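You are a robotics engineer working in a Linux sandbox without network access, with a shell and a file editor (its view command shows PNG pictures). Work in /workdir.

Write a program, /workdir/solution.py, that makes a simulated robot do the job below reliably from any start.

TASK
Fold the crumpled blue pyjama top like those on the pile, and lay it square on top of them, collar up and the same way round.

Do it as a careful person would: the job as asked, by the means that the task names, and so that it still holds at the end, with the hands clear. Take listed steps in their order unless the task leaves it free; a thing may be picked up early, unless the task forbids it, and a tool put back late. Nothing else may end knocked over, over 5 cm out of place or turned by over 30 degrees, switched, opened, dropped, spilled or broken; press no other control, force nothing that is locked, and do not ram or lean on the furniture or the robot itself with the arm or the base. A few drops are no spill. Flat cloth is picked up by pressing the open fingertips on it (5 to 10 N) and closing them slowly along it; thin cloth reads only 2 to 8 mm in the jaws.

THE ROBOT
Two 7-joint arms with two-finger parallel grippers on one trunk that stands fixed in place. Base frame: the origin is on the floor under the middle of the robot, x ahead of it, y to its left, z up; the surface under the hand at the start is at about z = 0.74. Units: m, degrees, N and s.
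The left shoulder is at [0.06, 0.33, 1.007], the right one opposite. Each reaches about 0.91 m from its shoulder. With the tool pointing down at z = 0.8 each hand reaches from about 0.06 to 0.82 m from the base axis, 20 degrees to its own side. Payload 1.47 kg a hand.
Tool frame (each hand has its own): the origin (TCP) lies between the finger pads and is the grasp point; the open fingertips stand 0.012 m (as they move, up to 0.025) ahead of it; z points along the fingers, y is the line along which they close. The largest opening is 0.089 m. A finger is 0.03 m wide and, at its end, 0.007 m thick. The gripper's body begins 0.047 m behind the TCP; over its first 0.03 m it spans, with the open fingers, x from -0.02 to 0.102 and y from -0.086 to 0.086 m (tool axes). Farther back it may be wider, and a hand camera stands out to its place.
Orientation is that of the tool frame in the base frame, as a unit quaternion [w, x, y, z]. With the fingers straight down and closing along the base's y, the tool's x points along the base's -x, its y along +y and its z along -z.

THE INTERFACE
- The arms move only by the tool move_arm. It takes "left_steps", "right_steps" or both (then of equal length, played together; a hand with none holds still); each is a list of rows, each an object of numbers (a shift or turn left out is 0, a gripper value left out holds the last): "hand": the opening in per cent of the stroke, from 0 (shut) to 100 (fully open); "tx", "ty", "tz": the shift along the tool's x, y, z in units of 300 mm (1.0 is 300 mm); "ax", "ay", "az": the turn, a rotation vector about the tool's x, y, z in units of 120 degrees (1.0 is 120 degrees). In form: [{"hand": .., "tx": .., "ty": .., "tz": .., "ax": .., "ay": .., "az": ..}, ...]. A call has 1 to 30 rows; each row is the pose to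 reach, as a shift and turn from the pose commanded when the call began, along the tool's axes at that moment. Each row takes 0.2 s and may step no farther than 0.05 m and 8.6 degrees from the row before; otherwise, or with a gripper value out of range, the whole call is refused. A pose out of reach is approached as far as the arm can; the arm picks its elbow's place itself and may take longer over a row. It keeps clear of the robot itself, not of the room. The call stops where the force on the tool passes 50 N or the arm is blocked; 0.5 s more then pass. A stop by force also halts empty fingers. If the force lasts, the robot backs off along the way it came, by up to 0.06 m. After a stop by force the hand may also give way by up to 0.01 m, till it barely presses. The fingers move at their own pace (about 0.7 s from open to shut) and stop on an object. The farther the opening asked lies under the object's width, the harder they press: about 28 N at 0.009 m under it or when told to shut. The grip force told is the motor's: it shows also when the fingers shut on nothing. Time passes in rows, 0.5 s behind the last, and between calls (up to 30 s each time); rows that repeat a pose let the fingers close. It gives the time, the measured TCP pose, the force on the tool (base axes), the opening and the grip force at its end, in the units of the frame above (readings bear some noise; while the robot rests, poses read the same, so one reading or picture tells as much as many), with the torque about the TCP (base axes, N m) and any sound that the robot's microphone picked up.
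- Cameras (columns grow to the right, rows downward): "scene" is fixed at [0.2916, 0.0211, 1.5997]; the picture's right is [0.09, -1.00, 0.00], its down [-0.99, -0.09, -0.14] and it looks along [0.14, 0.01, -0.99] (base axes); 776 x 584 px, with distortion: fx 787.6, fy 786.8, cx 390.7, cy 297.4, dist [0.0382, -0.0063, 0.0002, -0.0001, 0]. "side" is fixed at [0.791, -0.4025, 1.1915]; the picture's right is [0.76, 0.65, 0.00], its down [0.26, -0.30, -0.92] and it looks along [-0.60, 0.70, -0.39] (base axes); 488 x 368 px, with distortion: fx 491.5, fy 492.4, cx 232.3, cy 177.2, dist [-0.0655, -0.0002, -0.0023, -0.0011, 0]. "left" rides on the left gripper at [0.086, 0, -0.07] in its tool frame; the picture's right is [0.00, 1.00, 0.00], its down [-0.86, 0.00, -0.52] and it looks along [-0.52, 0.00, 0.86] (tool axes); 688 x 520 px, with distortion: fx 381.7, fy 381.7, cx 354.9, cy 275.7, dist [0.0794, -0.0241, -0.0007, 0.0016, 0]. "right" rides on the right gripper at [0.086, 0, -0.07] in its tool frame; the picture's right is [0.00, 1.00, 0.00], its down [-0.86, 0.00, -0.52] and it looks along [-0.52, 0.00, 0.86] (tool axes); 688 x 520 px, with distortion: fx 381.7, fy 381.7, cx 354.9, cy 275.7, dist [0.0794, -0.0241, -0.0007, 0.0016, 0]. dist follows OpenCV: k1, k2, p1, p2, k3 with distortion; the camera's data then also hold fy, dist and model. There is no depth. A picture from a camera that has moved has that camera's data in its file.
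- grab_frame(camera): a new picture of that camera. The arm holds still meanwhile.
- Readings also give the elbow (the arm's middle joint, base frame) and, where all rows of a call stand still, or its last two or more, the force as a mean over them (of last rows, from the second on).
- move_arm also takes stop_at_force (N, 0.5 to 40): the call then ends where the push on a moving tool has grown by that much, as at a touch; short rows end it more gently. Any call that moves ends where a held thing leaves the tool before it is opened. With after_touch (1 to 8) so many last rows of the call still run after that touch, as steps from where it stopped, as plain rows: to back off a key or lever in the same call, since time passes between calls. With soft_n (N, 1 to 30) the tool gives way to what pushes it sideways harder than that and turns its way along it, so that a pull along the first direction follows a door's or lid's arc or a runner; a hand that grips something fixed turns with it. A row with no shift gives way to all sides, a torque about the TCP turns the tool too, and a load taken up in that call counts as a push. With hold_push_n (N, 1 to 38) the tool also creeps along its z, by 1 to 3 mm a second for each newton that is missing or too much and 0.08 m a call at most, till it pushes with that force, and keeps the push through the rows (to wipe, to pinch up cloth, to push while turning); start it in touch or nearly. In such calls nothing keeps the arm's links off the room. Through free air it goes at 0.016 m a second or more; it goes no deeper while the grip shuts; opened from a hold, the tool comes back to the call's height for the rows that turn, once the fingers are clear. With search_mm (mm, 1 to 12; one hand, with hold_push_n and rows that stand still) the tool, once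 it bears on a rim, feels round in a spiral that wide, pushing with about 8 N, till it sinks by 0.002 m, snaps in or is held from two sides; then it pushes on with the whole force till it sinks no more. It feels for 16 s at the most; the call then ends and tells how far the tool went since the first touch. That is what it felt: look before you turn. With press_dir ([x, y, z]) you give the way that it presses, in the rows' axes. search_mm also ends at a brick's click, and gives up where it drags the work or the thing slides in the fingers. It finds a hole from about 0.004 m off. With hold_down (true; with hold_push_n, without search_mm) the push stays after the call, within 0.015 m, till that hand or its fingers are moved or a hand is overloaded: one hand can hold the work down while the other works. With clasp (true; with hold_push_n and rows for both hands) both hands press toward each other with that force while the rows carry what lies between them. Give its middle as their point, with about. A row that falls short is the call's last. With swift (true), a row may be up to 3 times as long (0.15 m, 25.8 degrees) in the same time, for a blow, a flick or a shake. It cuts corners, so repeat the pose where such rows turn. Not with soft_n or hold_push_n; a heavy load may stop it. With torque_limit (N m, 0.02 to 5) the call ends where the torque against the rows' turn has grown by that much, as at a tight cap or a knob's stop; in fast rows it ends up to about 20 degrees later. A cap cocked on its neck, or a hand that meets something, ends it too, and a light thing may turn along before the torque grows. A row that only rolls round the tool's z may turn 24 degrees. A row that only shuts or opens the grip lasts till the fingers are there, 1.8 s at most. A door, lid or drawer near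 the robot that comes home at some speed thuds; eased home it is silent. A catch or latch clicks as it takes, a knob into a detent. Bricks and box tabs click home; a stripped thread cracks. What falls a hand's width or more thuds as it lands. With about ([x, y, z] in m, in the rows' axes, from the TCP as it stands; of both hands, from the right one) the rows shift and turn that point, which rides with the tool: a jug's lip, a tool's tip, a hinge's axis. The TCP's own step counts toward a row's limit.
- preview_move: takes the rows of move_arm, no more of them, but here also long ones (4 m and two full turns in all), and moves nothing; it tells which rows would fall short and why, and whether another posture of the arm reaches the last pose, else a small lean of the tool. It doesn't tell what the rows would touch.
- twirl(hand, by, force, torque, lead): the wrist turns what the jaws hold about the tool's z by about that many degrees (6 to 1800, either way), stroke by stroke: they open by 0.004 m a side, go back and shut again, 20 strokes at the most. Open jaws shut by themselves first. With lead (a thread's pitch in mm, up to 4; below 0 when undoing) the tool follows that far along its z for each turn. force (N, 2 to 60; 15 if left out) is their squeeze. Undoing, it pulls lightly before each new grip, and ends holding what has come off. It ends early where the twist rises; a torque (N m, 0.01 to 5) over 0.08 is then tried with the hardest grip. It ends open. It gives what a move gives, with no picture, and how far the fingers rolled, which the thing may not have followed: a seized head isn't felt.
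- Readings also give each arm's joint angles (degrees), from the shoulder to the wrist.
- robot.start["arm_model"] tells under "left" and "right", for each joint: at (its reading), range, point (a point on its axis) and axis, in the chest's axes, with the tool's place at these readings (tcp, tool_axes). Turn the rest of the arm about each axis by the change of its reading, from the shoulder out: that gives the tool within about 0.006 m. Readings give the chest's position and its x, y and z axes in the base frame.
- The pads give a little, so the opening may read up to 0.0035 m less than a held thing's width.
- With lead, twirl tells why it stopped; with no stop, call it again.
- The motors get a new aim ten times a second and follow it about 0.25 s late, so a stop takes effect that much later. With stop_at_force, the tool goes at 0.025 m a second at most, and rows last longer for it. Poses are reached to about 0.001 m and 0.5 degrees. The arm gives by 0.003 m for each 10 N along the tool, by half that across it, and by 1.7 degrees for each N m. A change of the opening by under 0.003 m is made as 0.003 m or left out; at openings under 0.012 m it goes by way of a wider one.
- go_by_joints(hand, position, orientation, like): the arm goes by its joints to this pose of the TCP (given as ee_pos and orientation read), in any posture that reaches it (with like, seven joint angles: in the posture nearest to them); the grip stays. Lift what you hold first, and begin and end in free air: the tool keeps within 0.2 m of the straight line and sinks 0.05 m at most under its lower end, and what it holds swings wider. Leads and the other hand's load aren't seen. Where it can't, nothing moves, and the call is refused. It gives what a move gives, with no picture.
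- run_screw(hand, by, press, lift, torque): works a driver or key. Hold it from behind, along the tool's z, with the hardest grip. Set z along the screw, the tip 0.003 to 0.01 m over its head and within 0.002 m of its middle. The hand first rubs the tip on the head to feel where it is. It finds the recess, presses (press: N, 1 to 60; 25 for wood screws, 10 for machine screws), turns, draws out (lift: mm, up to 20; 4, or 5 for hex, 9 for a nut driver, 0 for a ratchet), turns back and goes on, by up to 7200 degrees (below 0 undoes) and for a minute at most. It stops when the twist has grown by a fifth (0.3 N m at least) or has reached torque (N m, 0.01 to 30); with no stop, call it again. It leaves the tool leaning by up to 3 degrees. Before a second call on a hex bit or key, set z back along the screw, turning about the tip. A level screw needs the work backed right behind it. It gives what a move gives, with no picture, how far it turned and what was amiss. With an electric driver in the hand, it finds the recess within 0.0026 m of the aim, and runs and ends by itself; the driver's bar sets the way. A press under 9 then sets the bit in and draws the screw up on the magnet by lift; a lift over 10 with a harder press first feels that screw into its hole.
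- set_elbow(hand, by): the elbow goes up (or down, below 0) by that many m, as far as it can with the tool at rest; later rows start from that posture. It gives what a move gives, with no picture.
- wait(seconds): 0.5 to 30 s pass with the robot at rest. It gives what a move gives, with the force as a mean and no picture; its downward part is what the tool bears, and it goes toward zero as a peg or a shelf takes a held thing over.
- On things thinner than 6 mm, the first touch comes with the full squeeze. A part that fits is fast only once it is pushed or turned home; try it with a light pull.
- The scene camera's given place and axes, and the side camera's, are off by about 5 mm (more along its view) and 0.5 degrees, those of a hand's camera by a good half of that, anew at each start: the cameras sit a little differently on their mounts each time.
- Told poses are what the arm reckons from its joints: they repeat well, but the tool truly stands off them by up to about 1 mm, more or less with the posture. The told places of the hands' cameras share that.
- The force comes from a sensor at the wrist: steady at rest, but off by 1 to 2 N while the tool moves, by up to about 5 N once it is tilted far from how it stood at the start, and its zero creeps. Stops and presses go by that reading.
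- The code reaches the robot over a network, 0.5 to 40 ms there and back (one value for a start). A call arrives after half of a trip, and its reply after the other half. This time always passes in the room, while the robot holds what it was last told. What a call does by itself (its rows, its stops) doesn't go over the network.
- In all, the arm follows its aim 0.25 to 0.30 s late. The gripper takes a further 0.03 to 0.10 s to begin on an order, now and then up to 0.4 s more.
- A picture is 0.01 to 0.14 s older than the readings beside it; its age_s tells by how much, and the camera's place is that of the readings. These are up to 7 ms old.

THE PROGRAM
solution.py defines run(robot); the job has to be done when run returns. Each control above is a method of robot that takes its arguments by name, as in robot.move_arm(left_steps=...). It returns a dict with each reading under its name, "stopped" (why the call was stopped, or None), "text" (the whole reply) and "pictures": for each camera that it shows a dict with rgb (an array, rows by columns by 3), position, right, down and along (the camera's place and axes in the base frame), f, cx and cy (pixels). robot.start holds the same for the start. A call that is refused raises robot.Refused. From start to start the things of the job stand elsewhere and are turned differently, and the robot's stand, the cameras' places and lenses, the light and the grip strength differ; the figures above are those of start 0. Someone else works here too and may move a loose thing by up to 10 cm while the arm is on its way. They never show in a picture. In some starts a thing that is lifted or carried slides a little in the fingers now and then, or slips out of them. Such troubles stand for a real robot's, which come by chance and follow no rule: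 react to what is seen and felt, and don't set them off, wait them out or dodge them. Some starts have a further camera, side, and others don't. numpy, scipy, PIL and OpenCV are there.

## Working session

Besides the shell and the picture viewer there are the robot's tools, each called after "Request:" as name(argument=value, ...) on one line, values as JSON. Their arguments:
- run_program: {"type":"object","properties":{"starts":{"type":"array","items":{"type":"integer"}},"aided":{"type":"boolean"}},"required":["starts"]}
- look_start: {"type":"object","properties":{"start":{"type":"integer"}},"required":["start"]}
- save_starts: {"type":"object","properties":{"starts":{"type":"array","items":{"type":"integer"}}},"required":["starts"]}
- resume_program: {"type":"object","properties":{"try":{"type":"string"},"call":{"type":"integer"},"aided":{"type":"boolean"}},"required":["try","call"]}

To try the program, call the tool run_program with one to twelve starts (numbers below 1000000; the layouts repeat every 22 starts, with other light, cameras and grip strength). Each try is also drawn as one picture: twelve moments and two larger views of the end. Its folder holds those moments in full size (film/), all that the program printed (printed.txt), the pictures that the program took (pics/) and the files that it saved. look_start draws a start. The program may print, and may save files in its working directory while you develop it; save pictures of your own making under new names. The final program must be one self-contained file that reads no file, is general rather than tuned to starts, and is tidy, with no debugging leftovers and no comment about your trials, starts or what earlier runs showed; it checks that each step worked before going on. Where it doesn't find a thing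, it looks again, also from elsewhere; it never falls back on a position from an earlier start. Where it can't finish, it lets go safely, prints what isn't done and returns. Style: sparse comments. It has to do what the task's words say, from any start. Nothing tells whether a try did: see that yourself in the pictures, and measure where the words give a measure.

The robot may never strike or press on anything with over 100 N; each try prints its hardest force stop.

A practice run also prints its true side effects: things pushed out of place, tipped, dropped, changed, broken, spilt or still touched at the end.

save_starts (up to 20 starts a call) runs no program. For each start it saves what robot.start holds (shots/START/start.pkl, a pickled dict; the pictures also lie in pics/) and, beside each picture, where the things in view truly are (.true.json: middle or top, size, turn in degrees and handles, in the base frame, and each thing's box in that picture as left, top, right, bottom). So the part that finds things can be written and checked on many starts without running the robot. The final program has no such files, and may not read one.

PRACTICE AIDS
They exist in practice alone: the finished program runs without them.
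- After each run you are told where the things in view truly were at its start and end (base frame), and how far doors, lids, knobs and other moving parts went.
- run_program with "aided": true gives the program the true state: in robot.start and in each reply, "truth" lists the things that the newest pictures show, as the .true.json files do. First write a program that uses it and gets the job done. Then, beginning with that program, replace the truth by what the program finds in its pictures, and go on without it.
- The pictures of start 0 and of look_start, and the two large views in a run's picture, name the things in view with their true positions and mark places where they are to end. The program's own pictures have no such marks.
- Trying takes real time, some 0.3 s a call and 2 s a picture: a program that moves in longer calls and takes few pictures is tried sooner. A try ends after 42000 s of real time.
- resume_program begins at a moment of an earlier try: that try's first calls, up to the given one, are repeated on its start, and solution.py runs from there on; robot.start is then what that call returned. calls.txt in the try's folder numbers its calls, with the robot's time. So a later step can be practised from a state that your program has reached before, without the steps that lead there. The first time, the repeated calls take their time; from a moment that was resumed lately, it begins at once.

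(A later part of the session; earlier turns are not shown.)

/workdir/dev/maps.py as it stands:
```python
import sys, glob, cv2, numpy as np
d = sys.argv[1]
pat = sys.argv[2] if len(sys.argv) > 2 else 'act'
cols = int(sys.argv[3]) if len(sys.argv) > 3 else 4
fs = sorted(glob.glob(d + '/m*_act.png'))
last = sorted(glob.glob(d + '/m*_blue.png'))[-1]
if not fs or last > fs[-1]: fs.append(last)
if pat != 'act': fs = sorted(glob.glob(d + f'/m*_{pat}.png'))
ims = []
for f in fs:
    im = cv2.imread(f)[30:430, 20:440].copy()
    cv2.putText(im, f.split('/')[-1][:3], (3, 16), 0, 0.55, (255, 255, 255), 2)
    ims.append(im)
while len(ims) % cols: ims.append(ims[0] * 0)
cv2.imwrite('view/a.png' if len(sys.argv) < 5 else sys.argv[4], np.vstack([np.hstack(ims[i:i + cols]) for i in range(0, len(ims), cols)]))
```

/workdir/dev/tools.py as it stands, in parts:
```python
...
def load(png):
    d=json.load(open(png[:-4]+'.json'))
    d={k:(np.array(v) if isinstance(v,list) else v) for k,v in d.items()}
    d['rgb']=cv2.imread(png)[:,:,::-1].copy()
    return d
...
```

View /workdir/view/a.png

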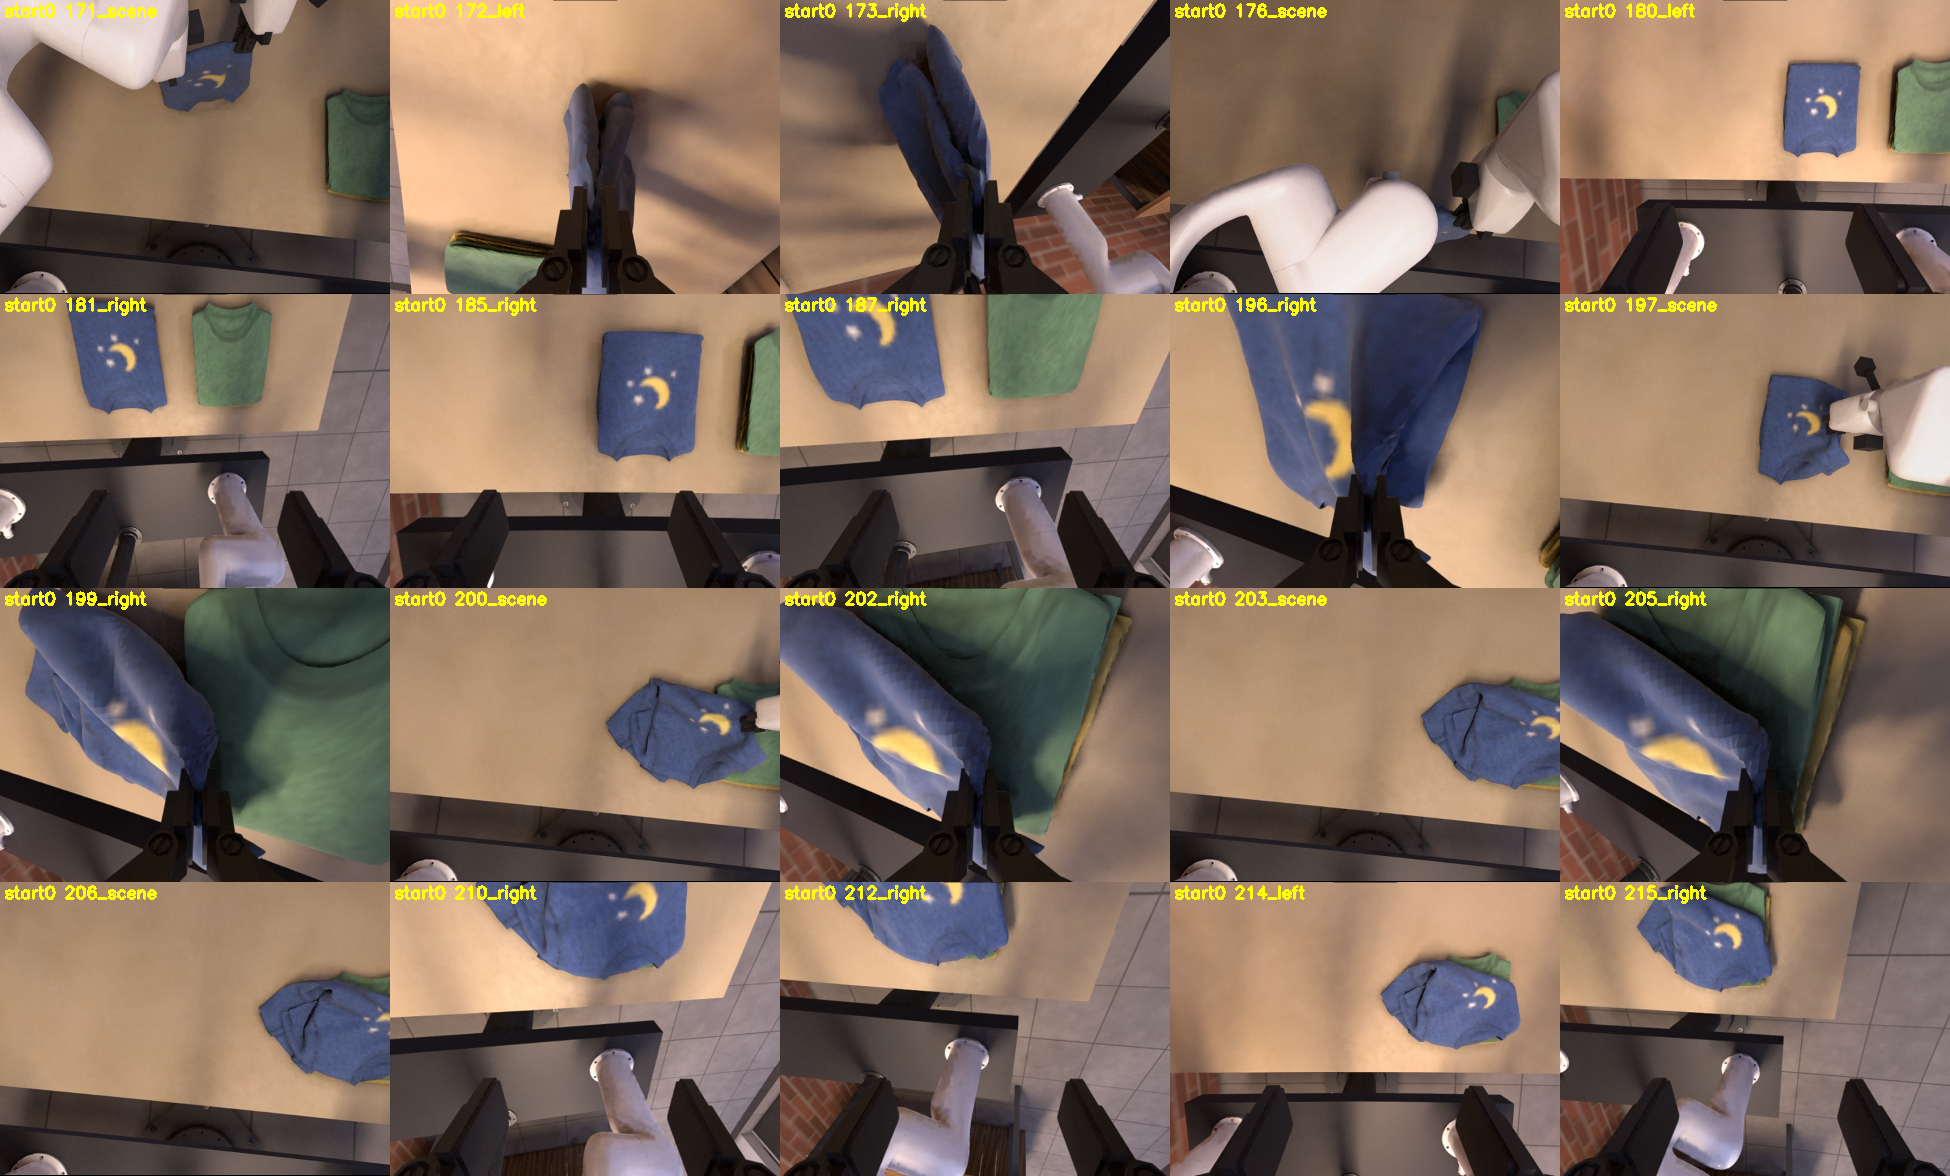

